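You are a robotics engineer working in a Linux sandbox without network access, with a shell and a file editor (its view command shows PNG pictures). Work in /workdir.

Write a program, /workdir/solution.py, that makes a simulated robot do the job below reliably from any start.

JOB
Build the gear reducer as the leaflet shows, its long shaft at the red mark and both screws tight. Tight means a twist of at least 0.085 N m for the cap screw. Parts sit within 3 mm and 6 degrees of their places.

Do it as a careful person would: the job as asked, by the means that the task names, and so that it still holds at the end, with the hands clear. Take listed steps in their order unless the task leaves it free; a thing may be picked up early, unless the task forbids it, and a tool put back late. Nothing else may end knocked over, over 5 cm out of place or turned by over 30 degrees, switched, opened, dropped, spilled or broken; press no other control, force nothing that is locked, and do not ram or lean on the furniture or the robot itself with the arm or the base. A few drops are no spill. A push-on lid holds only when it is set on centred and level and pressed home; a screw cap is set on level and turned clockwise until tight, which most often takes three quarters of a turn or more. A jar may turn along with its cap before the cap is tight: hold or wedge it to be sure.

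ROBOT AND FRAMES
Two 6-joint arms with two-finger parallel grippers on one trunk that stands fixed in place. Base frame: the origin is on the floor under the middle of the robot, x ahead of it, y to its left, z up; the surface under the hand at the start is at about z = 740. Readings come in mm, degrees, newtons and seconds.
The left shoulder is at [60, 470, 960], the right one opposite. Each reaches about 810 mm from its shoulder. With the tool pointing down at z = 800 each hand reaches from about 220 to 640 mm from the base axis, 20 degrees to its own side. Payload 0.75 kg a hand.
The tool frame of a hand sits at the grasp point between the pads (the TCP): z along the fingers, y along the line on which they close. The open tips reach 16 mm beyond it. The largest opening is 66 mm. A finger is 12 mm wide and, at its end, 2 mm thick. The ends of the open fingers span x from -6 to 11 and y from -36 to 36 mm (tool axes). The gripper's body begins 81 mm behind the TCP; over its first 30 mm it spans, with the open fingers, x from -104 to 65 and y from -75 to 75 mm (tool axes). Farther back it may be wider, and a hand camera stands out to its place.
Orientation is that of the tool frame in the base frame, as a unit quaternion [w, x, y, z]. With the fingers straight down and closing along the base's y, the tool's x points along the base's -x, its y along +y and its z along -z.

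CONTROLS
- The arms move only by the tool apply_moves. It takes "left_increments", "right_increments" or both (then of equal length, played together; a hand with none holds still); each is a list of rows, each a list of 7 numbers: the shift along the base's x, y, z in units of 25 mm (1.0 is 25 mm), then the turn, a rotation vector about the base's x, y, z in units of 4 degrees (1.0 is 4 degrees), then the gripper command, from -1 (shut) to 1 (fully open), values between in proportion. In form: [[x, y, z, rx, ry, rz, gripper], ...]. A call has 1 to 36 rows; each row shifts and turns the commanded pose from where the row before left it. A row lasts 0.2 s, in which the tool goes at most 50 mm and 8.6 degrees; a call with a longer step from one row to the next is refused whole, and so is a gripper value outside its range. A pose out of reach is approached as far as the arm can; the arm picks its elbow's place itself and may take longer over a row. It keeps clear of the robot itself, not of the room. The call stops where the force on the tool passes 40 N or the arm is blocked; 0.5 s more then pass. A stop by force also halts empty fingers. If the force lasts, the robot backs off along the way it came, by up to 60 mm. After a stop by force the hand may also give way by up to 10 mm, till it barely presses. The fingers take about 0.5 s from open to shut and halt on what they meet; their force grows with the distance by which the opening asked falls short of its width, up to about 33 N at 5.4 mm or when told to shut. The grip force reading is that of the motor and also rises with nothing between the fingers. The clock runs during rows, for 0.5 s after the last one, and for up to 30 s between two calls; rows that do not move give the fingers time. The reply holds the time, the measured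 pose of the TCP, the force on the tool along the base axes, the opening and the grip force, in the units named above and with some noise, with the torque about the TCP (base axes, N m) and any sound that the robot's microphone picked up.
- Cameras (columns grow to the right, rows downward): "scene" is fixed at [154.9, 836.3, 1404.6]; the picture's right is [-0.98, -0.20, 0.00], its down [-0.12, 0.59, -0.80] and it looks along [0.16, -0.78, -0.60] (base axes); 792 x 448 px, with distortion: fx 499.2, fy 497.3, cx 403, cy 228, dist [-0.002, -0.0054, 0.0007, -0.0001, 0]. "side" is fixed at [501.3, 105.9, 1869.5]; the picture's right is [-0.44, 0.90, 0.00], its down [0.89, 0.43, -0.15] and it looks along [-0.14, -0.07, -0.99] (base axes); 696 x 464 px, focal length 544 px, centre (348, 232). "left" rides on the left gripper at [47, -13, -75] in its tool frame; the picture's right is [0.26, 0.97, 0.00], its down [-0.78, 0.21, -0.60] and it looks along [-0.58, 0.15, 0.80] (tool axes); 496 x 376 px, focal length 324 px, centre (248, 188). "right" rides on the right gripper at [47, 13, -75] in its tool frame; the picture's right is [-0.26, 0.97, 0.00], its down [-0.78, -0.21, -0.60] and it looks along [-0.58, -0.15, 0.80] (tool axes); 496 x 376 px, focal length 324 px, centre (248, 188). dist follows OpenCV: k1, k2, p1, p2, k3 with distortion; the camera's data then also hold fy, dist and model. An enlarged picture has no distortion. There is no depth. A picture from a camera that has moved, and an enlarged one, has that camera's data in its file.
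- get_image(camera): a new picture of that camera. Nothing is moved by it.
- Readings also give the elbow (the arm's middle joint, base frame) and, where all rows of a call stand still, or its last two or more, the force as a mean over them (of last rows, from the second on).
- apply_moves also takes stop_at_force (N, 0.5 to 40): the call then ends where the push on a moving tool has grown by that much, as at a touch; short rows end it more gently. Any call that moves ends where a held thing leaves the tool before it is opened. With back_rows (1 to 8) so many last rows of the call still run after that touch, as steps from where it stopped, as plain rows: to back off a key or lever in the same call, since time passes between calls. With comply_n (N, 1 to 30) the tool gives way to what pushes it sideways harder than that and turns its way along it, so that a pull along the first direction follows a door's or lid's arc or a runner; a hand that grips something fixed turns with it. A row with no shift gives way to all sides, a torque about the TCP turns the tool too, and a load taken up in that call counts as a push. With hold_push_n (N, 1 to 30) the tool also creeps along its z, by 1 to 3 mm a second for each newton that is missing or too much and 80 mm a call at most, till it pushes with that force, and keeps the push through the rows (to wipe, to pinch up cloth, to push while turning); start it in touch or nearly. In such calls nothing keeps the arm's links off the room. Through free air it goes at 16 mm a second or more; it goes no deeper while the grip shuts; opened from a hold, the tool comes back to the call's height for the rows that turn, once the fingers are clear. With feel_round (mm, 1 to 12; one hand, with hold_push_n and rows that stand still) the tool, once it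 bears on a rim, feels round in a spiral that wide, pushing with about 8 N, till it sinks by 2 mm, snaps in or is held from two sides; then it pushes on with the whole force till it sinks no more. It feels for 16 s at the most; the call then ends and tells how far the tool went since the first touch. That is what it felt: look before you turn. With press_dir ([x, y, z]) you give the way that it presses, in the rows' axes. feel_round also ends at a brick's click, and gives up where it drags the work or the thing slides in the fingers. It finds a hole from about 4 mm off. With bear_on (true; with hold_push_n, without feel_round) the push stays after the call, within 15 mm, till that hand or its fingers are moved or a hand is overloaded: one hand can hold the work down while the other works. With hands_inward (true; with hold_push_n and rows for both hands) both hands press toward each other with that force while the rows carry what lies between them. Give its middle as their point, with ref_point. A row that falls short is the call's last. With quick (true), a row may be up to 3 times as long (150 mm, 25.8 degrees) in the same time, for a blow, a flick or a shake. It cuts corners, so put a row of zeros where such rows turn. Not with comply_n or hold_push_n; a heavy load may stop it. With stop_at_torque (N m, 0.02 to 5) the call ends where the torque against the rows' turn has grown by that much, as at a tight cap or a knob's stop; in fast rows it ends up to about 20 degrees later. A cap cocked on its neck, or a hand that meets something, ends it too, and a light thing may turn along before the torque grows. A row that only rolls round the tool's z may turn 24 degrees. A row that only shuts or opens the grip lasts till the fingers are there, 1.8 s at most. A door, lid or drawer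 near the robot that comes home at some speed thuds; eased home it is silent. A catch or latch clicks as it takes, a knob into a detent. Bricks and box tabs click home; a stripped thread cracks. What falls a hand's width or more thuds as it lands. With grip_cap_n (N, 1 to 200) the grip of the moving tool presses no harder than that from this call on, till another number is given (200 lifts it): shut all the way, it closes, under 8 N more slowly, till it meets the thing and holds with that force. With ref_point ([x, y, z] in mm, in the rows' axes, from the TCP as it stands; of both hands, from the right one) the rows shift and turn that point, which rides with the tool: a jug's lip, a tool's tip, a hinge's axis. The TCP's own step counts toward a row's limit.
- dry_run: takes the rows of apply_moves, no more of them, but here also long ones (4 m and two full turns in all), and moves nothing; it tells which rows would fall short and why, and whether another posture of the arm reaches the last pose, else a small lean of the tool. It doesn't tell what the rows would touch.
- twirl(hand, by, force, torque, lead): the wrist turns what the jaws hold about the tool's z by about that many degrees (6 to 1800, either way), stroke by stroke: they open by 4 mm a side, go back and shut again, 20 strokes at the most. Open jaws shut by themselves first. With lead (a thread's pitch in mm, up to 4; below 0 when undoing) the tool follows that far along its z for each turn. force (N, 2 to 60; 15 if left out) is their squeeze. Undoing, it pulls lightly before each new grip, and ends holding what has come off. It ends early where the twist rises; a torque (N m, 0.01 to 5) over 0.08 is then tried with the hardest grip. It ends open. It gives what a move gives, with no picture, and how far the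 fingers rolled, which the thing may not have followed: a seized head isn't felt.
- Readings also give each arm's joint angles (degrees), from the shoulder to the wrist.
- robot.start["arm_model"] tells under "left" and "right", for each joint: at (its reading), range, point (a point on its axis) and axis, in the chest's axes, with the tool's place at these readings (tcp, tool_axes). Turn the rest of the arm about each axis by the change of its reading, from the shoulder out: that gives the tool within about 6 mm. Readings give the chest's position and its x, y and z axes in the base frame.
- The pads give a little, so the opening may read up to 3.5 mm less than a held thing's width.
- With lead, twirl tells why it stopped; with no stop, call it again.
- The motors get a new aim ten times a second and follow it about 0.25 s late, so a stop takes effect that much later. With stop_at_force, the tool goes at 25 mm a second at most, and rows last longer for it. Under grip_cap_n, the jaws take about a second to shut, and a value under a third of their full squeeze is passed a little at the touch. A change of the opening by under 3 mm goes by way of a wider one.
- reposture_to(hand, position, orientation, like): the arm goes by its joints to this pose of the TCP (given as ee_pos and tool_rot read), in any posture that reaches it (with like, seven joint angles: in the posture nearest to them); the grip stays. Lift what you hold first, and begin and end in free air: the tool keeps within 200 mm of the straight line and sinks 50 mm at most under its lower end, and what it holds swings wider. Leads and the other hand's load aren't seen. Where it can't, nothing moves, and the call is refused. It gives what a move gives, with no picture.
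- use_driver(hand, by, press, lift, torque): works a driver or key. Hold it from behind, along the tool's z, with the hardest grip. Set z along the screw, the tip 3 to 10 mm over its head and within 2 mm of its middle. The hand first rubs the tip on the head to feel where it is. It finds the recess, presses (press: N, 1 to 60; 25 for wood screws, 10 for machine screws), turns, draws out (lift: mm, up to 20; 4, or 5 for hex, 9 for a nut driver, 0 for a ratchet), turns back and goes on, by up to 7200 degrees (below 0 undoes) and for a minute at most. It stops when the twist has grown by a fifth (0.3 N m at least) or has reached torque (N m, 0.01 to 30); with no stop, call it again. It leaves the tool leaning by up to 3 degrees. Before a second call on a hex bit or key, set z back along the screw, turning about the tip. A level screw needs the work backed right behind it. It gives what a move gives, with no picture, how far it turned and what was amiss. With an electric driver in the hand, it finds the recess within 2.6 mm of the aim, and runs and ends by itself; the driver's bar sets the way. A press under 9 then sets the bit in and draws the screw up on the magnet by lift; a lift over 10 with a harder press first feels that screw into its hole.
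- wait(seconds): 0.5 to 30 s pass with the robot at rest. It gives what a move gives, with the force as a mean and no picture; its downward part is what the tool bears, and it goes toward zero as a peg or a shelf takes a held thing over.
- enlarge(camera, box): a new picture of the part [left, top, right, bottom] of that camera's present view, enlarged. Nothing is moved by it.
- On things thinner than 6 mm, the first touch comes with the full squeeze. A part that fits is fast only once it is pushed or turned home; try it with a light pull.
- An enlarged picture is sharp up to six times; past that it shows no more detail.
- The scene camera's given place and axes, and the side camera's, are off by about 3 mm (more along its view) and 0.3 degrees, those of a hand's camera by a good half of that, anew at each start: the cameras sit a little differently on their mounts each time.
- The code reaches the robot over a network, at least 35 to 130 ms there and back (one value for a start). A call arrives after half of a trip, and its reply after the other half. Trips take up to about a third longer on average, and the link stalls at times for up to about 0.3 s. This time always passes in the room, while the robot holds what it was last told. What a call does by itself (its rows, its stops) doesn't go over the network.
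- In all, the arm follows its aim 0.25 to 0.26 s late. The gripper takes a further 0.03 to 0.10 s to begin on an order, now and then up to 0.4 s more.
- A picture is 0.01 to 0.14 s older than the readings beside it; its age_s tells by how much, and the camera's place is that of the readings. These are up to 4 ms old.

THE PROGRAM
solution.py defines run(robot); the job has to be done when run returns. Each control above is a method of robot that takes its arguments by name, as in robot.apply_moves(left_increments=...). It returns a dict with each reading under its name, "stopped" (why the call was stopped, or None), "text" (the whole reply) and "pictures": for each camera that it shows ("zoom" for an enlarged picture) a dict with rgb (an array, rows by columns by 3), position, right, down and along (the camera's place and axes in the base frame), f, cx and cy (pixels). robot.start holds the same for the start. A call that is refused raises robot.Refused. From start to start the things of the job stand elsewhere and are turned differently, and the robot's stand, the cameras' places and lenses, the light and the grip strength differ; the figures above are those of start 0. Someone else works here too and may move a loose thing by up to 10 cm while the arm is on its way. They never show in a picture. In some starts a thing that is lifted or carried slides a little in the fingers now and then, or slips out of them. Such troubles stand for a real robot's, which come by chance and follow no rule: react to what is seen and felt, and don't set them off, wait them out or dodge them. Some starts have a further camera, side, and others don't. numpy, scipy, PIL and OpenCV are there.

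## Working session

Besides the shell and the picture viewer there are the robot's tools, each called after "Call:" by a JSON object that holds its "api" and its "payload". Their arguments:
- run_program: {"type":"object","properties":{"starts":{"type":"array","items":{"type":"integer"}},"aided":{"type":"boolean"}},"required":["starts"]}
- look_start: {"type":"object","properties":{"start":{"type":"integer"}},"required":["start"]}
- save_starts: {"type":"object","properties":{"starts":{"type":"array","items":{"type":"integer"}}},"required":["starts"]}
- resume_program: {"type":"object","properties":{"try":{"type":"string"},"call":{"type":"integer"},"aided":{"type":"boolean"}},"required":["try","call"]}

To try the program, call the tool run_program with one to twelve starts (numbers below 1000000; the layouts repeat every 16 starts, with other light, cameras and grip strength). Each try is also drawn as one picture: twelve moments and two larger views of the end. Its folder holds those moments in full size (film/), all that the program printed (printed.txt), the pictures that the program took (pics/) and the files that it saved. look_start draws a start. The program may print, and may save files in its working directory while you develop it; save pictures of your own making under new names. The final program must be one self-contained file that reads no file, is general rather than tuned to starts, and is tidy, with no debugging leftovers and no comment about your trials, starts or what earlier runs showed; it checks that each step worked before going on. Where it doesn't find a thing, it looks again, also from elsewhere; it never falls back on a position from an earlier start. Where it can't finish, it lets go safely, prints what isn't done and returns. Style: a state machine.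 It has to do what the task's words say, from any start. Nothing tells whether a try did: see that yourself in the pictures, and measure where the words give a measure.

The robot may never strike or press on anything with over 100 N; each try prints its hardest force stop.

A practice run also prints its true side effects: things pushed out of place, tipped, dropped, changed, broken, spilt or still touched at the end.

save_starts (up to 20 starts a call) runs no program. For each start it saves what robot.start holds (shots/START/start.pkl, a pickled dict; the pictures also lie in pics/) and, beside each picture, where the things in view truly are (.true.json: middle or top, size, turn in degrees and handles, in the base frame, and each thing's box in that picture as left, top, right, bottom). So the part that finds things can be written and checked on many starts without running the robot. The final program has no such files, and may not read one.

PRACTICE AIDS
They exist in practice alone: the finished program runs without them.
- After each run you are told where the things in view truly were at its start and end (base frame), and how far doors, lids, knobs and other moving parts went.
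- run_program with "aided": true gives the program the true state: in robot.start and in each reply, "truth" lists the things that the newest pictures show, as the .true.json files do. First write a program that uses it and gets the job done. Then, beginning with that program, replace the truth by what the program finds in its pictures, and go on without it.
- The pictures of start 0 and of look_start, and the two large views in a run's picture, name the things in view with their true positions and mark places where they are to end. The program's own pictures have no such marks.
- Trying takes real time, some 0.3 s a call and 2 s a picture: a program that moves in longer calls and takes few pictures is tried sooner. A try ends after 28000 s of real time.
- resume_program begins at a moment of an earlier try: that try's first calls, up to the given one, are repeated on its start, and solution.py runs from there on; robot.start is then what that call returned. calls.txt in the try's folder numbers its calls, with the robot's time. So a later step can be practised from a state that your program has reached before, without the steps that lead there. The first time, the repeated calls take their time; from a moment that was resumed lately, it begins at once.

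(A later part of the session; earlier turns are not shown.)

View /workdir/runs/032_start274/film.png

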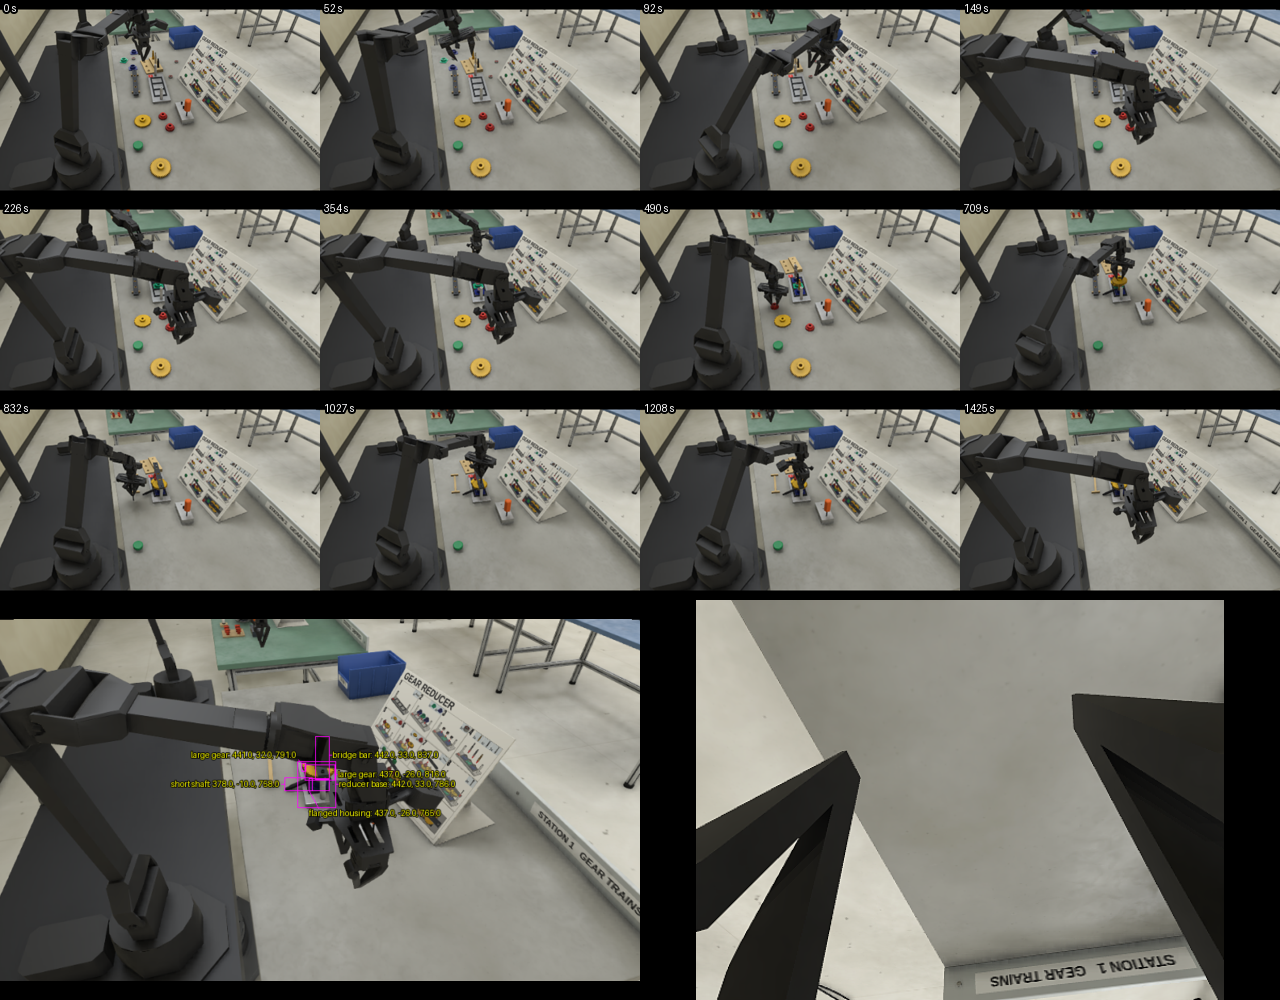

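View /workdir/runs/032_start275/film.png

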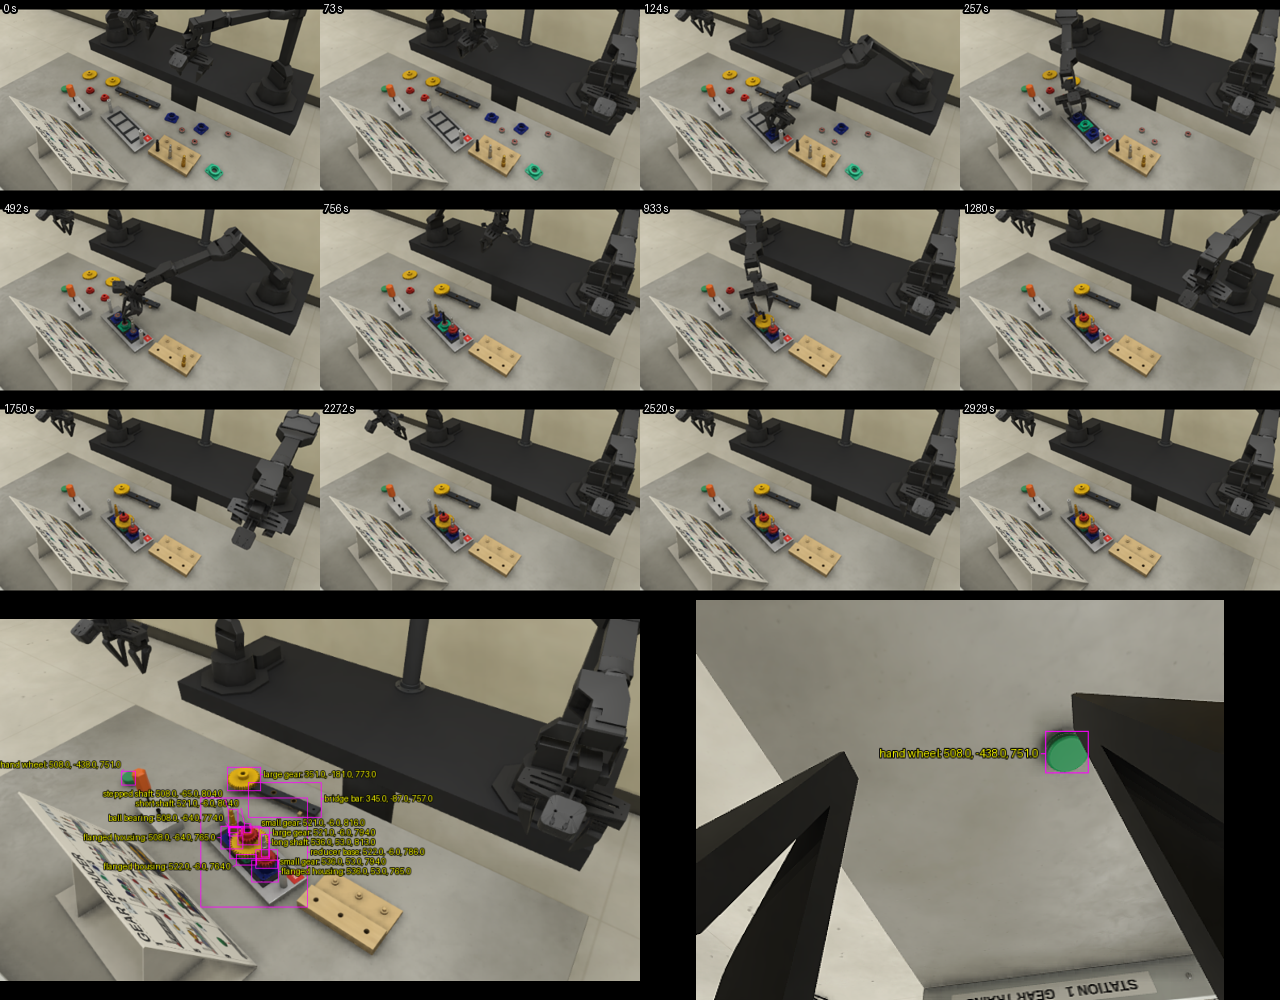

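```bash
cd /workdir; sed -n '2005,2432p' solution.py
```

```text
                self.check_grip()
        self.push_home()


# ---------------------------------------------------------------- the job, as a state machine

SETBACKS_PER_STEP = 20
TIGHT = 0.095  # N m; a little more than the job asks
STROKE_OPENING = 19.0


def spread_out(arm, tools, count):
    """Some of the tool poses that differ much in the arm's posture, in the order of a short tour."""
    postures = arm.joints(tools) * [2, 2, 2, 1, 1, 0.6]
    apart = norm(postures[:, None] - postures, axis=2)
    chosen = [tools[:, 2, 3].argmax()]
    while len(chosen) < min(count, len(tools)):
        chosen.append(apart[:, chosen].min(1).argmax())
    tour = [chosen.pop(0)]
    while chosen:
        tour.append(chosen.pop(apart[tour[-1], chosen].argmin()))
    return tools[tour]


class Job:
    """Each state is a method that does one thing, checks it and returns the next state. A setback leads to recover."""

    def __init__(self, robot):
        self.robot, self.bench = robot, Bench(robot)
        self.reducer = self.bench.reducer
        self.steps = leaflet()  # those that are still to be done
        self.undone = []        # those that were passed over
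        self.arm = self.bench.arms[0]
        self.leg = self.turn = self.placed = self.felt = self.strokes = None
        self.trouble = self.lost_at = None
        self.calibrated = False
        self.setbacks = self.jams = 0

    def run(self):
        state = self.find_base
        while state:
            try:
                state = state()
            except (Setback, self.robot.Refused, ValueError) as trouble:
                state = self.after(trouble, self.recover)

    def after(self, trouble, state):
        """Counts a setback; the state is the one to go on with, unless there have been too many."""
        print("Setback with %d steps to go: %s" % (len(self.steps), trouble))
        self.trouble = trouble
        self.setbacks += 1
        return state if self.setbacks <= SETBACKS_PER_STEP else self.give_up

    @property
    def step(self):
        return self.steps[0]

    def missing(self):
        """The shapes that are still needed and whose place isn't known."""
        needed = Counter(step.shape for step in self.steps if isinstance(step, Step))
        needed.subtract([thing.shape for thing in self.bench.things] + [self.arm.load])
        if not len(self.bench.area):
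            stands = [shape for shape in (RACK, TOOL_BLOCK) if not self.bench.all_of(shape)]
            return [shape for shape in +needed if shape.paint != "odd"] + stands
        return list(+needed)

    def goal(self):
        """The pose in which the load is to be seated."""
        return self.step.pose(self.reducer) @ spin(self.turn)

    def step_done(self):
        self.steps.pop(0)
        self.setbacks = self.jams = 0
        return self.plan

    # ---- getting to know the bench

    def find_base(self):
        bench = self.bench

        def missing():
            return [] if self.reducer in bench.things else [BASE]

        for arm in bench.arms:
            if arm not in bench.fingers:
                bench.measure_fingers(arm, self.robot.start["pictures"][arm.side])
            if missing():
                notice(bench, arm, missing)
        search(bench, missing, np.array([450.0, 0.0]))
        if missing():
            raise Setback("the base is nowhere to be seen")
        return self.calibrate

    def calibrate(self):
        """Looks at the base from several sides with each arm, to learn where the hands truly are."""
        bench, sightings, left_over = self.bench, [], np.inf
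        for number, arm in enumerate(bench.arms):
            bench.make_way_for(arm)
            tools = bench.viewpoints(arm, self.reducer.pose[:3, 3] + [0, 0, 30], (250, 320, 400), (-10, 5, 20, 35),
                                     (-40, -20, 0, 20, 40), (-15, 0, 15), 40)
            seen = 0
            for tool in spread_out(arm, tools[tools[:, 2, 3] > bench.table + 170], 6):
                bench.travel(arm, tool)
                arm.rest()
                view = bench.look(arm, surroundings(self.reducer, 10 if seen > 1 else 45))
                match = fit(view, BASE, self.reducer.pose @ spin(np.arange(-6, 7, 3)), LOOSELY, 20 if seen > 1 else 60)
                for _ in range(2):
                    match = fit(view, BASE, match.pose, LOOSELY)
                if match.quality > 0.55:
                    sightings.append((number, arm.joints(view.tool), inv(view.T) @ match.pose, match.weights([0.12] * 3 + [0.6] * 3)))
                    left_over, seen = bench.calibrate(sightings), seen + 1
            if seen < 4 or left_over > 1.2:
                for other in bench.arms:
                    other.errors[:6] = other.errors[12:] = 0
                bench.things, bench.table = [], TABLE
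                raise Setback("the pictures of the base don't agree")
        self.calibrated = True
        return self.take_stock

    def take_stock(self):
        bench = self.bench
        search(bench, self.missing, self.lost_at)
        self.lost_at = None
        if not len(bench.area) and (not self.missing() or self.setbacks):
            bench.area = np.vstack([thing.pose[:2, 3] for thing in bench.things] + [surroundings(self.reducer, 0)[:, :2]])
        if not len(bench.area) or self.step.shape in self.missing() and not bench.all_of(self.step.shape):
            raise Setback("not found: " + ", ".join(shape.name for shape in self.missing()))
        return self.plan

    # ---- fetching a part

    def plan(self):
        if not self.steps:
            return self.finish
        if isinstance(self.step, Tightening):
            return self.reach_screw
        if self.lost_at is not None or not len(self.bench.area) or not self.bench.all_of(self.step.shape):
            return self.take_stock
        self.leg = best_leg(self.bench, self.step)
        if not self.leg:
            doubtful = self.bench.all_of(self.step.shape)
            self.bench.things = [thing for thing in self.bench.things if thing not in doubtful]
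            raise Lost(self.step.shape, doubtful[0].pose[:3, 3], "can't be reached")
        self.arm, self.jams = self.leg.arm, 0
        return self.survey if self.step.shape.hides and self.leg.spot is None else self.approach

    def survey(self):
        """Looks at the place before a thing is fetched that will hide it."""
        self.arm.in_hand, self.arm.grip = inv(self.leg.tool()) @ self.leg.thing.pose, MAX_OPENING
        self.turn = aim_at_place(self.bench, self.arm, self.step)
        if self.turn is not None:
            self.view_place(self.step.mates(self.reducer.shape))
        return self.approach

    def approach(self):
        """Goes over the thing and looks whether it is still there."""
        bench, arm, leg, thing = self.bench, self.arm, self.leg, self.leg.thing
        shape, before = thing.shape, thing.pose
        bench.make_way_for(arm)
        arm.grip = min(shape.width + 2 * GAP, MAX_OPENING)
        bench.travel(arm, shift(z=overhang(thing) + 25) @ leg.tool())
        inspect(bench, arm, thing)
        turned = yaw_of(inv(before) @ thing.pose)
        turned -= wrap(turned, shape.grips) if is_upright(before) else 0
        leg.heading -= turned
        if norm(to_twist(inv(before) @ thing.pose @ spin(-turned)) * [1, 1, 0.3, 1, 1, 1]) > 8:
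            return self.after("the %s has moved" % shape.name, self.plan)
        return self.grasp

    def grasp(self):
        bench, arm, thing, tool = self.bench, self.arm, self.leg.thing, self.leg.tool()
        shape = thing.shape
        above = shift(z=overhang(thing) + 8) @ tool
        if norm(above[:3, 3] - arm.tool()[:3, 3]) > 40:
            bench.travel(arm, shift(z=17) @ above)
        bench.mishaps.append(tool)  # until the thing is caught
        arm.settle(above, 2.5)
        arm.line(tool, 10)
        arm.settle(tool, 1.2)
        arm.set_grip(0)
        bench.things.remove(thing)
        if not shape.width - 4.5 < arm.opening() < shape.width + 2:
            arm.set_grip(shape.width + 2 * GAP)
            arm.lift(overhang(thing) + 10, 6)
            raise Lost(shape, thing.pose[:3, 3], "wasn't caught")
        bench.mishaps.pop()
        arm.load, arm.in_hand = shape, squared(shape, inv(arm.tool()) @ thing.pose)
        off = inv(self.step.pose(self.reducer)) @ thing.pose
        if shape.on_shaft and norm(off[:2, 3]) < 5 and tilt_of(off) < 6 and off[2, 3] < self.step.entry + 3 and self.setbacks < 5:
            self.turn, self.leg.spot = yaw_of(off), None
            return self.insert
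        return self.lift_out

    def lift_out(self):
        """Lifts the load clear of what it stands in or beside."""
        arm, foot = self.arm, self.arm.held().pose[:3, 3]
        clear, place = self.bench.support(foot + [0, 0, 200]), self.step.pose(self.reducer)[:3, 3]
        if norm((foot - place)[:2]) < 15:
            clear = max(clear, place[2] + self.step.entry)
        if arm.lift(12, 4) or arm.lift(max(clear - foot[2], 18), 10):
            raise Setback("the %s doesn't come up" % arm.load.name)
        return self.present if self.leg.spot is None else self.set_down

    def set_down(self):
        """Puts the load on a free part of the table, to take it again with another grip or hand."""
        bench, arm, shape = self.bench, self.arm, self.arm.load
        for _ in range(4):
            P = aim_at_table(bench, arm, self.leg.spot)
            if P is None:
                raise Setback("there is no room for the " + shape.name)
            bench.travel(arm, shift(z=60) @ P @ inv(arm.in_hand))
            sight_load(bench, arm)
            notice(bench, arm, self.missing)
            if room_at(bench, shape, P[:3, 3]) > 10 and np.isfinite(strain(arm, P @ inv(arm.in_hand), 0)):
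                break
            self.leg.spot = None
        arm.line(shift(z=14) @ P @ inv(arm.in_hand), 10)
        sight_load(bench, arm)
        arm.touch_down(P @ inv(arm.in_hand))
        thing = self.let_go()
        thing.pose = upright([*thing.pose[:2, 3], bench.table], yaw_of(thing.pose)) if is_upright(P) else P
        bench.things.append(thing)
        inspect(bench, arm, thing)
        return self.plan

    def let_go(self):
        """Opens the fingers and draws them off upward; gives the thing as it was held last."""
        arm, thing = self.arm, self.arm.held()
        arm.load = None
        arm.set_grip(thing.shape.width + 2 * RELEASE_GAP)
        arm.lift(8, 4)
        arm.grip = min(thing.shape.width + 2 * GAP, MAX_OPENING)
        arm.lift(overhang(thing) + 17, 10)
        return thing

    # ---- seating it

    def hover(self):
        step = self.step
        return shift(*step.offset(self.reducer, step.entry), step.entry + HOVER) @ self.goal() @ inv(self.arm.in_hand)

    def entrance(self):
        return self.step.pose(self.reducer)[:3, 3] + [0, 0, self.step.entry]

    def view_place(self, mates):
        """Measures, from high over it, where the reducer and those things in it stand now."""
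        bench, arm = self.bench, self.arm
        bench.make_way_for(arm)
        bench.travel(arm, vantage(bench, arm, self.hover(), self.entrance(), mates))
        if arm.load:
            sight_load(bench, arm)
        looker = arm if sight_base(bench, arm, self.entrance(), wide=True) else find_reducer(bench, arm)
        for mate in mates:
            sight_part(bench, looker, mate, self.entrance())

    def present(self):
        self.turn = aim_at_place(self.bench, self.arm, self.step)
        if self.turn is None:
            return self.set_aside
        self.view_place([] if self.step.shape is BAR else self.step.mates(self.reducer.shape))
        return self.line_up

    def line_up(self):
        bench, arm = self.bench, self.arm
        self.turn = aim_at_place(bench, arm, self.step)
        if self.turn is None:
            return self.set_aside
        bench.make_way_for(arm)
        bench.travel(arm, self.hover())
        if sight_load(bench, arm) < 0.5 and arm.load is SCREW and self.setbacks < SETBACKS_PER_STEP / 2:
            return self.set_aside
        sight_base(bench, arm, self.entrance())
        if self.step.shape in (BEARING, SCREW) or isinstance(self.step.shape, Shaft):
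            sight_part(bench, arm, self.step.mates(self.reducer.shape)[0], self.entrance())
        return self.insert

    def insert(self):
        bench, arm = self.bench, self.arm
        fitting = Fitting(bench, arm, self.step, self.goal())
        fitting.run()
        if sight_load(bench, arm) < 0.35 and arm.load is WHEEL:
            raise Jam("the hand wheel can't be made out in the fingers")
        if not fitting.is_past(self.step.hold + 0.5):
            raise Jam("the %s hangs %.0f mm above its place" % (arm.load.name, fitting.height()))
        if tilt_of(arm.held().pose) > 14:
            raise Jam("the %s has tipped over" % arm.load.name)
        self.felt = fitting.height() < self.step.play + 1
        return self.release

    def release(self):
        self.placed = self.let_go()
        return self.check

    def check(self):
        """Looks whether the thing sits in its place; if it doesn't, it counts as a loose thing again."""
        bench, thing, mates = self.bench, self.placed, self.step.mates(self.reducer.shape)
        if thing.shape.bore:  # the shaft has turned along with the gear
            mates[0].pose = upright(mates[0].pose[:3, 3], yaw_of(inv(self.reducer.pose) @ thing.pose))
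        if check_seated(bench, self.arm, self.step, thing, self.felt):
            self.reducer.shape.seat(thing, inv(self.reducer.pose) @ thing.pose, self.step.place[2, 3])
            self.reducer.shape.things.append(thing)
            return self.step_done()
        bench.things.append(thing)
        for mate in mates:
            sight_part(bench, self.arm, mate, self.entrance())
        raise Setback("the %s doesn't sit in its place" % thing.shape.name)

    def set_aside(self):
        """Gives up the present grip."""
        self.leg.spot = None
        return self.after("the %s can't be seated with this grip" % self.arm.load.name, self.set_down)

    # ---- the screws

    def screw(self):
        return next(thing for thing in self.reducer.shape.things
                    if thing.shape is SCREW and abs(thing.pose[0, 3] - self.step.along) < 30)

    def on_head(self, height, heading):
        """The tool on the screw's head, or that far above."""
        head = carry(self.reducer.pose @ self.screw().pose, [[0, 0, SCREW.pinch]])[0]
        return hand_pose(head + np.multiply.outer(height, [0, 0, 1]), heading, self.strokes.pitch)

    def reach_screw(self):
        bench, screw = self.bench, self.screw()
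        screw.pose[:2, 3] = self.step.along, 0
        head = carry(self.reducer.pose @ screw.pose, [[0, 0, SCREW.pinch]])[0]
        self.strokes = stroke_plan(bench, head)
        if not self.strokes:
            raise Setback("no hand reaches the screw")
        self.arm, first = self.strokes.arm, self.strokes.first
        bench.make_way_for(self.arm)
        self.arm.grip = STROKE_OPENING
        bench.travel(self.arm, vantage(bench, self.arm, self.on_head(0, first), head))
        if not sight_base(bench, self.arm, head, wide=True):
            find_reducer(bench, self.arm)
        bench.make_way_for(self.arm)
        self.arm.grip = STROKE_OPENING
        bench.travel(self.arm, self.on_head(15, first))
        sight_part(bench, self.arm, screw, head)
        self.arm.line(self.on_head(3, first), 7)
        return self.stroke

    def stroke(self):
        """Turns the screw by its head as far as the wrist goes, or till the twist has grown to that of a tight screw."""
        arm, screw, step, strokes = self.arm, self.screw(), self.step, self.strokes
        sight_part(self.bench, arm, screw, arm.tool()[:3, 3])
        arm.settle(self.on_head(0.5, strokes.first), 1.2)
        arm.set_grip(0)
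        if arm.opening() < SCREW.width - 3:
            raise Setback("the screw's head wasn't caught")
        headings, standing_out = np.linspace(strokes.first, strokes.last, 14), max(screw.pose[2, 3] - SCREW_SEAT, 0)
        tools = self.on_head(-np.minimum((strokes.first - headings) / 360, standing_out), headings)
        stopped = arm.follow(arm.joints(tools[1:]), 45, 15, free=False, quick=True, stop_at_torque=TIGHT)
        reached = headings.mean() + wrap(yaw_of(arm.tool() @ pose(DOWN)) - headings.mean())
        step.record(standing_out, strokes.first - reached, "torque" in (stopped or "") or arm.opening() < 2)
        arm.set_grip(STROKE_OPENING)
        if step.is_tight() or step.turned > 360 * (THREAD + 5):
            return self.leave_screw
        arm.follow(arm.joints(self.on_head(1.5, np.linspace(reached, strokes.first, 14)[1:])), 45, 15, quick=True)
        return self.stroke

    def leave_screw(self):
        self.arm.lift(25, 8)
        self.screw().pose[:2, 3] = self.step.along, 0
        if not self.step.is_tight():
            self.undone.append(self.step)
        return self.step_done()

    # ---- trouble, and the end

    def recover(self):
        """Gets the hand clear, and goes on with the load if there is one."""
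        arm, trouble = self.arm, self.trouble
        if isinstance(trouble, Lost):
            self.lost_at = trouble.point
        if not self.calibrated:
            return self.find_base
        if not isinstance(trouble, Lost):
            self.bench.mishaps.append(arm.tool())
        if not arm.load:
            if arm.grip < 1:
                arm.set_grip(arm.opening() + 2 * GAP)
            arm.lift(40, 6)
            if isinstance(trouble, Slip) and norm((trouble.point - self.step.pose(self.reducer)[:3, 3])[:2]) < 30:
                self.placed, self.felt, self.lost_at = Thing(self.step.shape, self.step.pose(self.reducer)), False, None
                return self.check
            return self.plan
        if not isinstance(trouble, Jam) and norm((arm.held().pose[:3, 3] - self.entrance())[:2]) > 15:
            arm.lift(30, 6)
            return self.present if self.leg.spot is None and self.setbacks % 3 else self.set_aside
        arm.lift(6, 3, free=False)
        arm.lift(max(self.entrance()[2] + HOVER - arm.held().pose[2, 3], 10), 7)
        self.jams += 1
        return self.present if self.jams < arm.load.tries else self.set_aside

    def give_up(self):
        print("Giving up:", self.trouble)
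        if self.steps and isinstance(self.step, Tightening):
            self.undone.append(self.step)
            self.step_done()
            return self.recover
        try:
            if self.arm.load:
                self.leg.spot = None
                self.arm.lift(100, 7)
                self.set_down()
        except (Setback, self.robot.Refused) as trouble:
            print("While letting go:", trouble)
        return self.finish

    def finish(self):
        for arm in self.bench.arms:
            try:
                if not arm.load:
                    arm.set_grip(max(arm.grip, arm.opening() + 2 * GAP))
                self.bench.park(arm)
            except (Setback, self.robot.Refused) as trouble:
                print("While drawing back:", trouble)
        if self.undone or self.steps:
            print("Not done:", "; ".join(map(str, self.undone + self.steps)))
        else:
            print("The reducer is built and both screws are tight.")


def run(robot):
    Job(robot).run()
```

```bash
cd /workdir; cat > /tmp/sh.py <<'E'
import sys,glob,os,cv2,numpy as np
def sheet(d,lo,hi,out):
    fs=sorted(glob.glob(d+'/pics/*.png'));fs=[f for f in fs if lo<=int(os.path.basename(f).split('_')[0])<=hi]
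    ims=[]
    for f in fs:
        im=cv2.resize(cv2.imread(f),(248,188));cv2.putText(im,os.path.basename(f)[:-4],(2,14),0,.5,(0,0,255),2);ims.append(im)
    while len(ims)%8: ims.append(ims[0]*0)
    cv2.imwrite(out,np.vstack([np.hstack(ims[i:i+8]) for i in range(0,len(ims),8)]))
sheet('runs/032_start274',88,143,'/tmp/b274.png');sheet('runs/032_start272',88,143,'/tmp/b272.png')
E
python3 /tmp/sh.py; sed -n '/^def notice/,/^def sight_load/p' solution.py; sed -n '/^def sight_seated/,/^def check_seated/p' solution.py; sed -n '/^def candidates/,/^def /p' solution.py
```

```text
def notice(bench, arm, missing):
    """Takes a picture and enters what it shows and isn't known yet; missing tells which shapes are looked for."""
    view = bench.look(arm)
    view.screens += arm.held().bodies() if arm.load else []
    seated = [Thing(thing.shape, bench.reducer.pose @ thing.pose) for thing in bench.reducer.shape.things]

    def is_new(point, things):
        reached = point[0] > 100 and min(norm(point[:2] - other.shoulder[:2]) for other in bench.arms) < 800
        known = [body for thing in things for body in thing.bodies()]
        return reached and unhidden(point[None], view.T[:3, 3], view.screens + known, 1.0)[0]

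    def enter(point, options):
        thing = identify(bench, arm, view, point, options)
        if thing:
            set_on_support(bench, thing, view.T[:3, 3])
            register(bench, thing, missing())
        return thing

    for area, paint, pixel in sorted(view.patches(bench.table + 12), key=lambda patch: -patch[0]):
        point = view.on_level(pixel, bench.table)
        shapes = [shape for shape in dict.fromkeys([*missing(), *(NOTICED if bench.things else ())])
                  if shape.paint == paint and shape.patch[0] < area < shape.patch[1]]
        if shapes and is_new(point, [thing for thing in bench.things + seated
                                     if thing is not bench.reducer and paint in (thing.shape.paint, "odd")]):
            spread = STANDING if bench.things else LOOSELY
            if not enter(point, [(shape, standing(bench, shape), spread) for shape in shapes]) and len(bench.area):
                enter(point, [(shape, fallen(bench, shape), LYING) for shape in shapes if shape in missing() and shape.lies is None])
    for stand in list(bench.things):
        for shape, T in COMES_WITH.get(stand.shape, []):
            thing = Thing(shape, stand.pose @ T)
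            vacant = all(norm(other.pose[:3, 3] - thing.pose[:3, 3]) > 15 for other in bench.all_of(shape))
            in_view = view.inside(view.pixels([middle_of(thing)]), 40)[0]
            if shape in missing() and vacant and in_view and sight_loose(bench, arm, thing, 0.6):
                bench.things.append(thing)
    for shape in missing():
        if shape.lies is not None:
            rods = (rod for rod in view.rods(bench.table + 10, shape.thickness, shape.height)
                    if is_new(view.on_level(view.pixels([rod[0]])[0], bench.table + 25), bench.things))
            for point, direction in islice(rods, 6):
                if shape in missing():
                    rests = upright([0, 0, bench.support(point + [0, 0, 12])], direction + np.array([-5, 0, 5, 175, 180, 185]))
                    stands = shift(z=[0, 12, 22])[:, None] @ standing(bench, shape)[::2]
                    enter(point, [(shape, rests @ shape.lies, LYING), (shape, stands.reshape(-1, 4, 4), STANDING)])


def search(bench, missing, near=None, looks=24):
    """Looks over the table from one place after another, first near the point, till nothing is missing."""
    cells = np.column_stack(grid(np.arange(190, 740, 30), np.arange(-630, 631, 30), [bench.table + 10]))
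    interest = np.ones(len(cells)) if near is None else 0.003 + np.exp(-norm(cells[:, :2] - near[:2], axis=1) / 70)
    options = []
    for arm in bench.arms:
        bearing, reach, pitch, turn = grid(np.arange(-72, 13, 12), (290, 390, 480), (-20, 0), (-30, 0, 30))
        bearing = bearing * np.sign(arm.shoulder[1])
        points = np.c_[arm.shoulder[:2] + reach[:, None] * unit(bearing), np.full(len(reach), bench.table + 250)]
        tools = hand_pose(points, bearing + turn, pitch)
        for tool in tools[arm.ease(tools) > 3]:
            view = bench.view_from(arm, tool)
            seen = view.inside(view.pixels(cells), 35) & (norm(cells - view.T[:3, 3], axis=1) < 480)
            seen[seen] = unhidden(cells[seen], view.T[:3, 3], finger_bodies(tool, MAX_OPENING), 7)
            options.append((arm, tool, seen))

    def gain(option):
        other, goal, covered = option
        return interest[covered].sum() / (1 + norm(goal[:3, 3] - other.tool()[:3, 3]) / 600 + 0.6 * (other is not arm))

    for _ in range(looks):
        if not missing():
            return
        arm, tool, seen = options.pop(int(np.argmax([gain(option) for option in options])))
        arm.grip = MAX_OPENING
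        bench.make_way_for(arm)
        bench.travel(arm, tool)
        notice(bench, arm, missing)
        interest[seen] *= 0.15


def sight_loose(bench, arm, thing, quality=0.48):
    """Measures the pose of a loose thing near where it is taken to be; tells whether it is there."""
    shape, old = thing.shape, thing.pose
    view, others = bench.look(arm, surroundings(thing, 14)), bench.bodies(thing)
    turns = shape.turns(old)
    turned = about(middle_of(thing), spin(turns[(np.abs(turns) < 9.1) | (np.ptp(turns) < 60)]))
    guesses, pivot = turned[:, None] @ either_way(thing), 0.0 if is_upright(old) else shape.pinch
    match = Match(old)
    for spread in ((1, 1, 90, 20, 20, 0.7), (0.5, 0.5, 90, 20, 20, 4), (3, 3, 90, 20, 20, 4)) if is_upright(old) else (LYING,):
        if match.quality < 0.7:
            other = fit(view, shape, fit(view, shape, guesses, spread, 14, others, pivot).pose, spread, 0, others, pivot)
            match = other if other.quality > match.quality + 0.1 else match
    T = match.pose
    level = min((old[2, 3], bench.support(T[:3, 3], thing)), key=lambda z: abs(z - T[2, 3]))
    if match.quality > 0.45 and abs(level - T[2, 3]) < 5 and tilt_of(T) < 6:
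        middle = view.on_level(view.pixels(carry(T, [[0, 0, shape.pinch]]))[0], level + shape.pinch)
        match = fit(view, shape, upright([*middle[:2], level], yaw_of(T)), (0.3, 0.3, 90, 20, 20, 1), 1.5, others, shape.pinch)
        T = upright([*carry(match.pose, [[0, 0, shape.pinch]])[0, :2], level], yaw_of(oriented(view, shape, match.pose)))
    if match.quality < quality or match.count < 14:
        return False
    thing.pose = T
    if not is_upright(T):
        set_on_support(bench, thing, view.T[:3, 3])
        thing.pose = thing.pose if norm(thing.pose[:3, 3] - T[:3, 3]) < 4 else T
    return True


def inspect(bench, arm, thing):
    """Measures a loose thing under the hand, if need be from elsewhere; takes it off the list if it isn't there."""
    if not any(sight_loose(bench, arm, thing) for _ in chain([None], other_views(bench, arm, middle_of(thing), 1))):
        bench.things.remove(thing)
        raise Lost(thing.shape, thing.pose[:3, 3], "isn't where it was")


def sight_load(bench, arm):
def sight_seated(bench, arm, step, thing):
    """Measures the pose of a thing that was let go in its place; gives its turn and shift from there, or None."""
    reducer, shape = bench.reducer, thing.shape
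    place = step.place @ spin(yaw_of(inv(reducer.pose @ step.place) @ thing.pose))
    expected = Thing(shape, reducer.pose @ place)
    view, others = bench.look(arm, surroundings(expected, 40)), bench.bodies()
    frame = fit(view, reducer.shape, reducer.pose, (0.3, 0.3, 1, 3, 3, 1), 3, expected.bodies() + bench.bodies(reducer))
    P = (frame.pose if frame.quality > 0.5 and frame.count > 30 else reducer.pose) @ place
    turned = P @ spin(shape.turns(P) if shape.period < 180 else np.zeros(1))

    def best(poses, heights, spread):
        rough = fit(view, shape, poses[..., None, :, :] @ shift(z=heights), spread, 2, others, shape.pinch)
        return fit(view, shape, rough.pose, spread, 0, others, shape.pinch)

    match = seated = best(turned, [0.0], (1, 1, 5, 1.5, 1.5, 1))
    free = best(turned, np.arange(0, step.entry + 3, 4.0), (4, 4, 5, 2, 2, 4))
    if shape.bore and max(seated.quality, free.quality) < 0.7:  # it may be wedged, with its shaft leaning in the bearing
        bearing = carry(P, [[0, 0, 34 - step.place[2, 3]]])[0]
        wedged = best(about(bearing, leaning(7, 15, 26))[:, None] @ turned, [0.0, 5.0, 10.0, 17.0], (5, 5, 5, 3, 3, 4))
        free = max(free, wedged, key=lambda option: option.count)
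    if free.quality > seated.quality + 0.1 and free.count > seated.count:
        match = free
    miss = to_twist(inv(P) @ match.pose)
    if match.quality < 0.5 or match.count < 14:
        return None
    thing.pose = expected.pose @ inv(P) @ match.pose
    return miss


def check_seated(bench, arm, step, thing, felt):
```

View /tmp/b274.png

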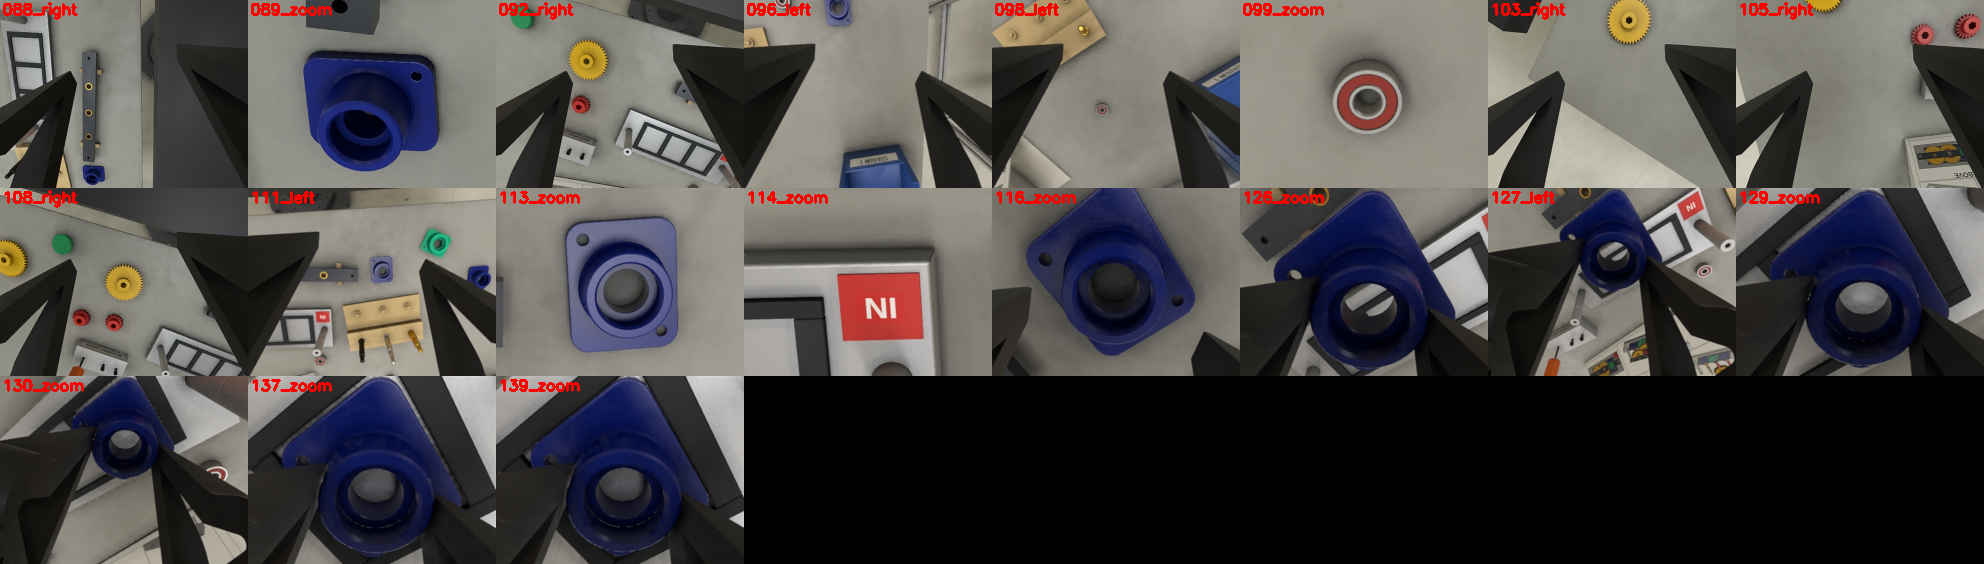

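View /tmp/b272.png

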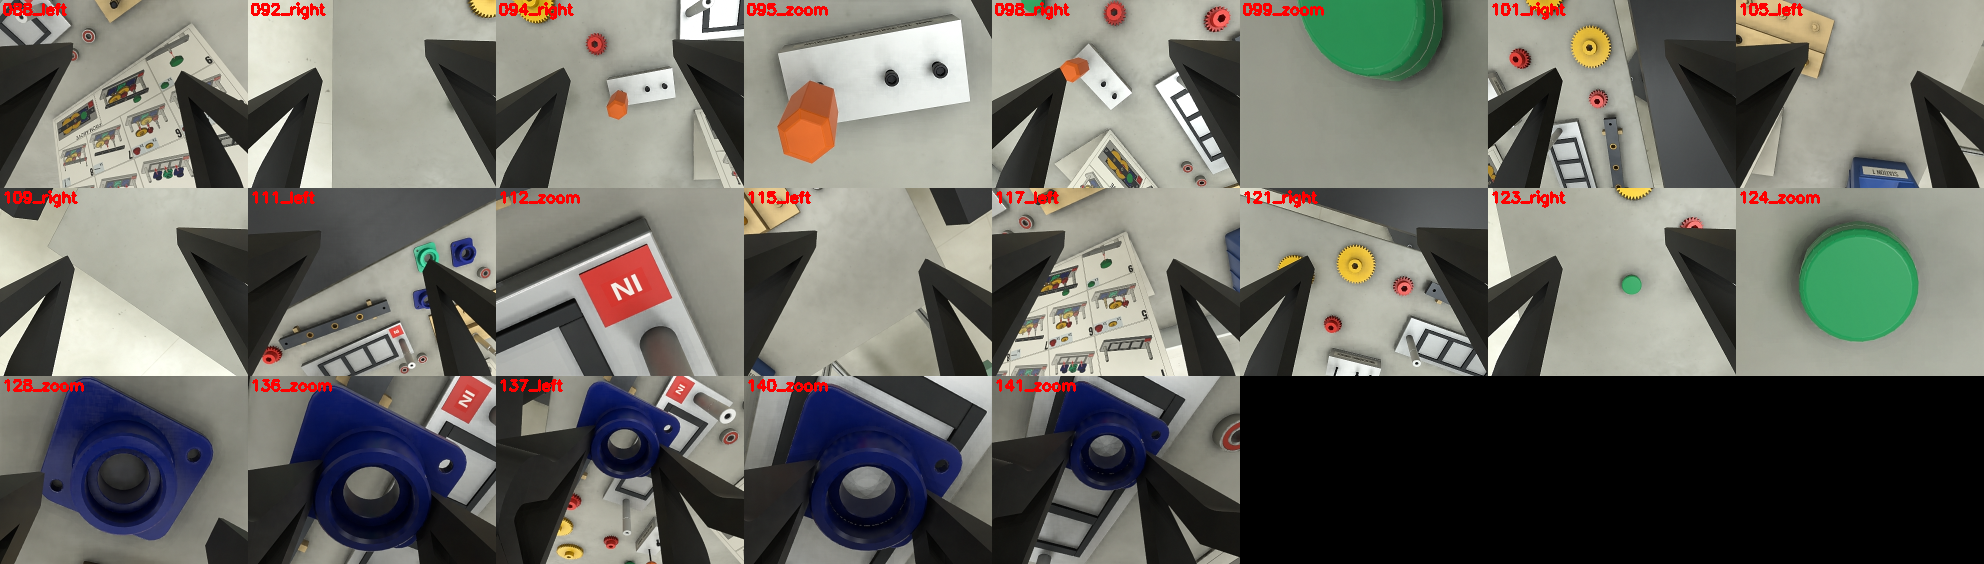

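```bash
cd /workdir; sed -i '$d' /tmp/sh.py; cat >> /tmp/sh.py <<'E'
sheet('runs/032_start274',340,530,'/tmp/b274.png');sheet('runs/032_start272',345,545,'/tmp/b272.png')
E
python3 /tmp/sh.py; sed -n '/^def identify/,/^def notice/p' solution.py; sed -n '/^def standing/,/^def identify/p' solution.py | head -70; sed -n '/^class Assembly/,/^class Bench/p' solution.py | head -90; grep -n "def support" -A14 solution.py; cat dev/replay.py | head -44
```

```text
def identify(bench, arm, view, point, options):
    """The thing that shows at the point, or None; an option is a shape, poses in which it may rest and their spread."""
    confirmed = []
    for shape, rests, spread in options:
        spots = carry(rests, shape.spots)
        guesses = pose(p=view.on_level(view.pixels([point])[0], spots[..., 2:]) - spots) @ rests[:, None]
        pivot = shape.spots[0][2] if spread is LYING else 0.0
        rough = fit(view, shape, guesses, spread, shape.span, pivot=pivot)
        if rough.quality > 0.4 and rough.share > 0.35:
            close = bench.look(arm, surroundings(Thing(shape, rough.pose), 12))
            match = fit(close, shape, either_way(Thing(shape, rough.pose)), spread, 6, pivot=pivot)
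            match = fit(close, shape, match.pose, spread, pivot=pivot)
            distinct = shape in NOTICED + (BASE, RACK, TOOL_BLOCK) and spread is not LYING
            if match.quality > (0.6 if distinct else 0.7) and match.share > 0.5:
                confirmed.append((match.count, Thing(shape, oriented(close, shape, match.pose))))
    return max(confirmed, key=lambda entry: entry[0])[1] if confirmed else None


def set_on_support(bench, thing, eye):
    """Moves a thing that was just seen along the line of sight, till it rests on what lies under it."""
    T = thing.pose
    if tilt_of(T) < (6 if len(bench.area) else 45):
        level = bench.support(T[:3, 3], thing)
        if thing.shape is BAR and T[2, 3] > level + 6:
            level += STICKS.height
        thing.pose = upright(eye + (T[:3, 3] - eye) * (level - eye[2]) / (T[2, 3] - eye[2]), yaw_of(T))
    elif not is_upright(T):
        lowest = [min(carry(T, solid.corners), key=lambda corner: corner[2]) for solid in thing.shape.solids]
        gap, sight = min(point[2] - bench.support(point, thing) for point in lowest), middle_of(thing) - eye
        thing.pose = pose(p=-gap * sight / sight[2]) @ T


def register(bench, thing, wanted):
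    """Enters a thing that was found: as a new one if one is missing, else as a known one that has been moved."""
    def distance(other):
        return norm(middle_of(other) - middle_of(thing))

    twin = min(bench.all_of(thing.shape), key=distance, default=None)
    if twin and distance(twin) < (15 if thing.shape in wanted else 125):
        twin.pose = thing.pose
    elif thing.shape is BASE:
        bench.reducer.pose = thing.pose
        bench.things.append(bench.reducer)
    elif thing.shape in wanted:
        bench.things.append(thing)
        if not len(bench.area):
            bench.things += [Thing(shape, thing.pose @ T) for shape, T in COMES_WITH.get(thing.shape, [])]


def notice(bench, arm, missing):
def standing(bench, shape):
    """The poses, over the origin, in which a thing may stand on the table."""
    return upright([0, 0, bench.table], shape.turns(shape.stands)) @ shape.stands


def leaning(*tilts):
    """Turns about the origin that tip the vertical by these angles, to every side."""
    tilt, way = grid(tilts, np.arange(0, 360, 45))
    return spin(way) @ pose(rot(1, tilt)) @ spin(-way)


def fallen(bench, shape):
    """The poses, over the origin, in which a flat thing may have come to rest on or against another."""
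    propped = [shift(z=shape.radius * np.sin(np.radians(tilt))) @ leaning(tilt) for tilt in (12, 28) if shape is not BAR]
    rests = np.vstack([shift(z=[0, 15, 35])] + propped)
    if shape is WHEEL:  # it may also have stayed on the bar
        rests = np.vstack([rests, shift(z=Base.height + BAR.height) @ np.vstack([[np.eye(4)], leaning(15, 30)])])
    return shift(z=bench.table) @ (rests[:, None] @ spin(shape.turns(np.eye(4)))).reshape(-1, 4, 4)


def identify(bench, arm, view, point, options):
class Assembly(Base):
    """The base with the things that sit on it; their poses count from the base."""
    grain = 1.5

    def __init__(self):
        self.things = []

    def bodies(self):
        return super().bodies() + [body for thing in self.things for body in thing.bodies()]

    def edges(self, eye):
        seated = [moved(thing.pose, thing.shape.lasting_edges(carry(inv(thing.pose), [eye])[0])) for thing in self.things]
        empty = [x for x in self.seats if all(abs(thing.pose[0, 3] - x) > 15 for thing in self.things)]
        return np.vstack([super().edges(eye, empty)] + seated + [flanks(eye, 8, 30, 88, ANY, 8, x) for x in self.posts])

    def mouth(self, along, level):
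        """The mouth at that place that is nearest to the level, and the thing that it belongs to (None for the base)."""
        mouths = [(np.array(point, float), None) for point in self.mouths]
        mouths += [(carry(thing.pose, [point])[0], thing) for thing in self.things for point in thing.shape.mouths]
        return min(mouths, key=lambda mouth: abs(mouth[0][2] - level) + 1000 * (abs(mouth[0][0] - along) > 15))

    def seat(self, thing, T, level):
        """Enters a seated thing's measured pose, as far as its leeway allows; gives the shift that is left over."""
        top, places = carry(T, [[0, 0, thing.shape.height]])[0, :2], np.array(self.seats + self.posts)
        off = top - [places[np.abs(places - top[0]).argmin()], 0]
        excess = off * max(0, 1 - thing.shape.leeway / (norm(off) + 1e-9))
        thing.pose = upright([*(top - excess), level], 90 if isinstance(thing.shape, Housing) else yaw_of(T))
        return excess

    def partner(self, step):
        """The gear with which that of the step has to mesh, or None."""
        return next((thing for thing in self.things if step.shape is LARGE_GEAR and thing.shape is SMALL_GEAR
                     and abs(thing.pose[2, 3] - step.place[2, 3]) < 9), None)


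class Thing:
    def __init__(self, shape, T):
        self.shape, self.pose = shape, T

    def bodies(self):
        return [(self.pose @ T, solid) for T, solid in self.shape.bodies()]


BASE, BEARING, BAR, SCREW, WHEEL = Base(), Bearing(), Bar(), Screw(), Wheel()
RACK, TOOL_BLOCK, STICKS = Rack(), ToolBlock(), Sticks()
BLUE_HOUSING, GREEN_HOUSING = Housing("blue", OFF_BLUE, 22.75, 18.6), Housing("green", OFF_GREEN, 19.65, 20.5)
LONG_SHAFT, SHORT_SHAFT = Shaft("long", 19.0, 98.0, ANY), Shaft("short", 19.0, 81.0, LIGHTER)
STEPPED_SHAFT = Shaft("stepped", 41.0, 81.0, OFF_YELLOW)
SMALL_GEAR, LARGE_GEAR = Gear("small", 20, "red", (700, 2800)), Gear("large", 40, "yellow", (3000, 8500))
COMES_WITH = {  # what is found along with a shape, and where
    RACK: [(shape, upright([x, 0, 6], 30)) for shape, x in zip((STEPPED_SHAFT, LONG_SHAFT, SHORT_SHAFT), Base.seats)],
    TOOL_BLOCK: [(SCREW, shift(x, 0, 4)) for x in (-43, -9)],
    BAR: [(STICKS, shift(z=-12))]}


# ---------------------------------------------------------------- the hand, in the tool frame

PINCH = np.array([3.0, 0.0, 14.0])  # where the fingers, which lean inward, meet a thing
FINGER = np.array([  # z, x from, x to, and inner and outer face counted from the tip's inner face
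    [16, -2, 8, 0, 1.5], [0, -8, 13, 1, 7], [-20, -15, 19, 3, 15], [-35, -21, 25, 4, 23], [-50, -26, 32, 5.5, 27],
    [-72, -18, 22, 6, 27]])
PALM = np.array([(-18, 23, -75, 75, -104, -72), (43, 67, -25, 25, -93, -69), (-104, -35, -23, 23, -125, -81),
                 (-36, 36, -24, 24, -200, -100)])  # boxes: the rail, the camera, the drive and the wrist
FINGER_SOLIDS = [Solid([[x, side * y, z] for z, *row in FINGER for x in row[:2] for y in row[2:]]) for side in (-1, 1)]


class Fingers(Shape):
    """The outline of the open fingers as the hand's own camera sees it."""
    period, grain = 360.0, 2.0

    def edges(self, eye):
        left = np.vstack([segment([7, 32.77, 16], [-1.47, 32.77, 16], [0, -1, 1], LIGHTER, 8),
                          segment([-1.47, 32.77, 16], [-14.21, 36.24, -20], [-1, 0, 0], LIGHTER, 12),
                          segment([8.06, 35.66, 16], [13.49, 46.28, -10], [1, 0, 0], LIGHTER, 12)])
        return np.vstack([left, left * ([1, -1, 1] * 3 + [1, 1, 1])])


def finger_bodies(tool, opening):
    return [(tool @ shift(y=side * opening / 2), solid) for side, solid in zip((-1, 1), FINGER_SOLIDS)]


def box_points(x0, x1, y0, y1, z0, z1, step):
    axes = [np.linspace(a, b, int(np.ceil((b - a) / step)) + 1) for a, b in ((x0, x1), (y0, y1), (z0, z1))]
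    points = np.stack(np.meshgrid(*axes), -1).reshape(-1, 3)
    return points[((points == [x0, y0, z0]) | (points == [x1, y1, z1])).any(1)]


@lru_cache(16)
def hand_points(opening, tips=True):
    """Points spread over the hand's surface."""
994:    def support(self, point, without=None):
995-        """The level of what lies under the point."""
996-        tops = [carry(T, solid.corners)[:, 2].max() for T, solid in self.bodies(without)
997-                if solid.hides(carry(inv(T), [[*point[:2], self.table]]), carry(inv(T), [[*point[:2], 2000]])[0], 0)[0]]
998-        return max([self.table] + [top for top in tops if top < point[2] + 12])
999-
1000-    # ---- looking
1001-
1002-    def view_from(self, arm, tool, picture=None):
1003-        """What the arm's camera shows with the tool there; without a picture, only its geometry is of use."""
1004-        view = View(picture or self.robot.start["pictures"][arm.side], tool @ arm.lens(), finger_bodies(tool, arm.opening()))
1005-        view.tool = tool
1006-        return view
1007-
1008-    def picture(self, arm, points):
"""replay(run folder): a robot that hands out a try's pictures in order; moves are only mimicked"""
exec(open('/workdir/dev/lib.py').read())
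import os
class Desync(Exception): pass
class Replay:
    Refused=EOFError
    def __init__(s,run):
        s.dir=sorted(glob.glob('/workdir/runs/'+run.replace(':','*_start')))[-1];s.n=int(s.dir.split('start')[-1])
        s.start=pickle.load(open(f'/workdir/shots/{s.n}/start.pkl','rb'))
        s.F=sorted([f for f in glob.glob(s.dir+'/pics/*.png') if '/000_' not in f],key=lambda f:int(f.split('/')[-1].split('_')[0]))
        C=[l.split() for l in open(s.dir+'/calls.txt')];s.C=[c for c in C if c[3] in('enlarge','get_image')];s.k=0
        s.A={k:Arm(s,k) for k in('left','right')};s.T={k:a.read() for k,a in s.A.items()};s.o=dict(left=66,right=66);s.t=0;s.calls=0;s.last={};s.strict=True
    def pic(s,k):
        f=s.F[k];d=json.load(open(f[:-4]+'.json'));d['rgb']=cv2.imread(f)[:,:,::-1].copy();return d
    def rep(s,**k):
        r=dict(s.start);r['t']=s.t;r['text']='t: 0'
        for a,T in s.T.items():
            x,y,z,w=Rotation.from_matrix(T[:3,:3]).as_quat();r[a+'_tool_rot']=[w,x,y,z];r[a+'_ee_pos']=T[:3,3].tolist();r[a+'_opening']=s.o[a]
        r.update(k);return r
    def apply_moves(s,**k):
        for a,arm in s.A.items():
            for row in k.get(a+'_increments',[]):
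                row=np.array(row);C=arm.command;arm.command=pose(Rotation.from_rotvec(row[3:6]*4,degrees=True).as_matrix()@C[:3,:3],C[:3,3]+25*row[:3]);s.o[a]=33*(row[6]+1) or s.job.step.shape.width-1
                q=arm.inverse(arm.command);q0=arm.inverse(s.T[a]);sag,f=arm.slack(q0);sag,f=arm.slack(q-sag);s.T[a]=arm.forward(np.clip(q0,q-sag-f,q-sag+f))
        return s.rep(stopped=None)
    def take(s,camera,kind):
        p=s.pic(s.k);off=norm((s.T[camera]@s.A[camera].mount)[:3,3]-p['position'])
        if s.strict and (off>40 or s.C[s.k][3]!=kind): raise Desync(f'picture {s.k}: {kind} vs {s.C[s.k]}, off {off:.0f}')
        s.t=float(s.C[s.k][1]);s.k+=1;return s.rep(pictures={'zoom':p,camera:p})
    def get_image(s,camera): return s.take(camera,'get_image')
    def enlarge(s,camera,box): return s.take(camera,'enlarge')
VERB=[1];SHOWN=[]
def say(*a):
    if VERB[0]: print(*[round(float(x),2) if isinstance(x,(float,np.floating)) else x for x in a])
def show(tag,v,*items): SHOWN.append((tag,v,items,R.k-1));return f'[k{R.k-1}]'
snapshot=truth_near=lambda *a:''
def replay(run,until=None):
    global R
    R=Replay(run);job=R.job=Job(R);state=job.find_base
    while state and not (until and until(job,state)):
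        try: state=state()
        except Setback as e: state=job.after(e,job.recover)
        except Desync as e: print('DESYNC',e);break
    return job
```

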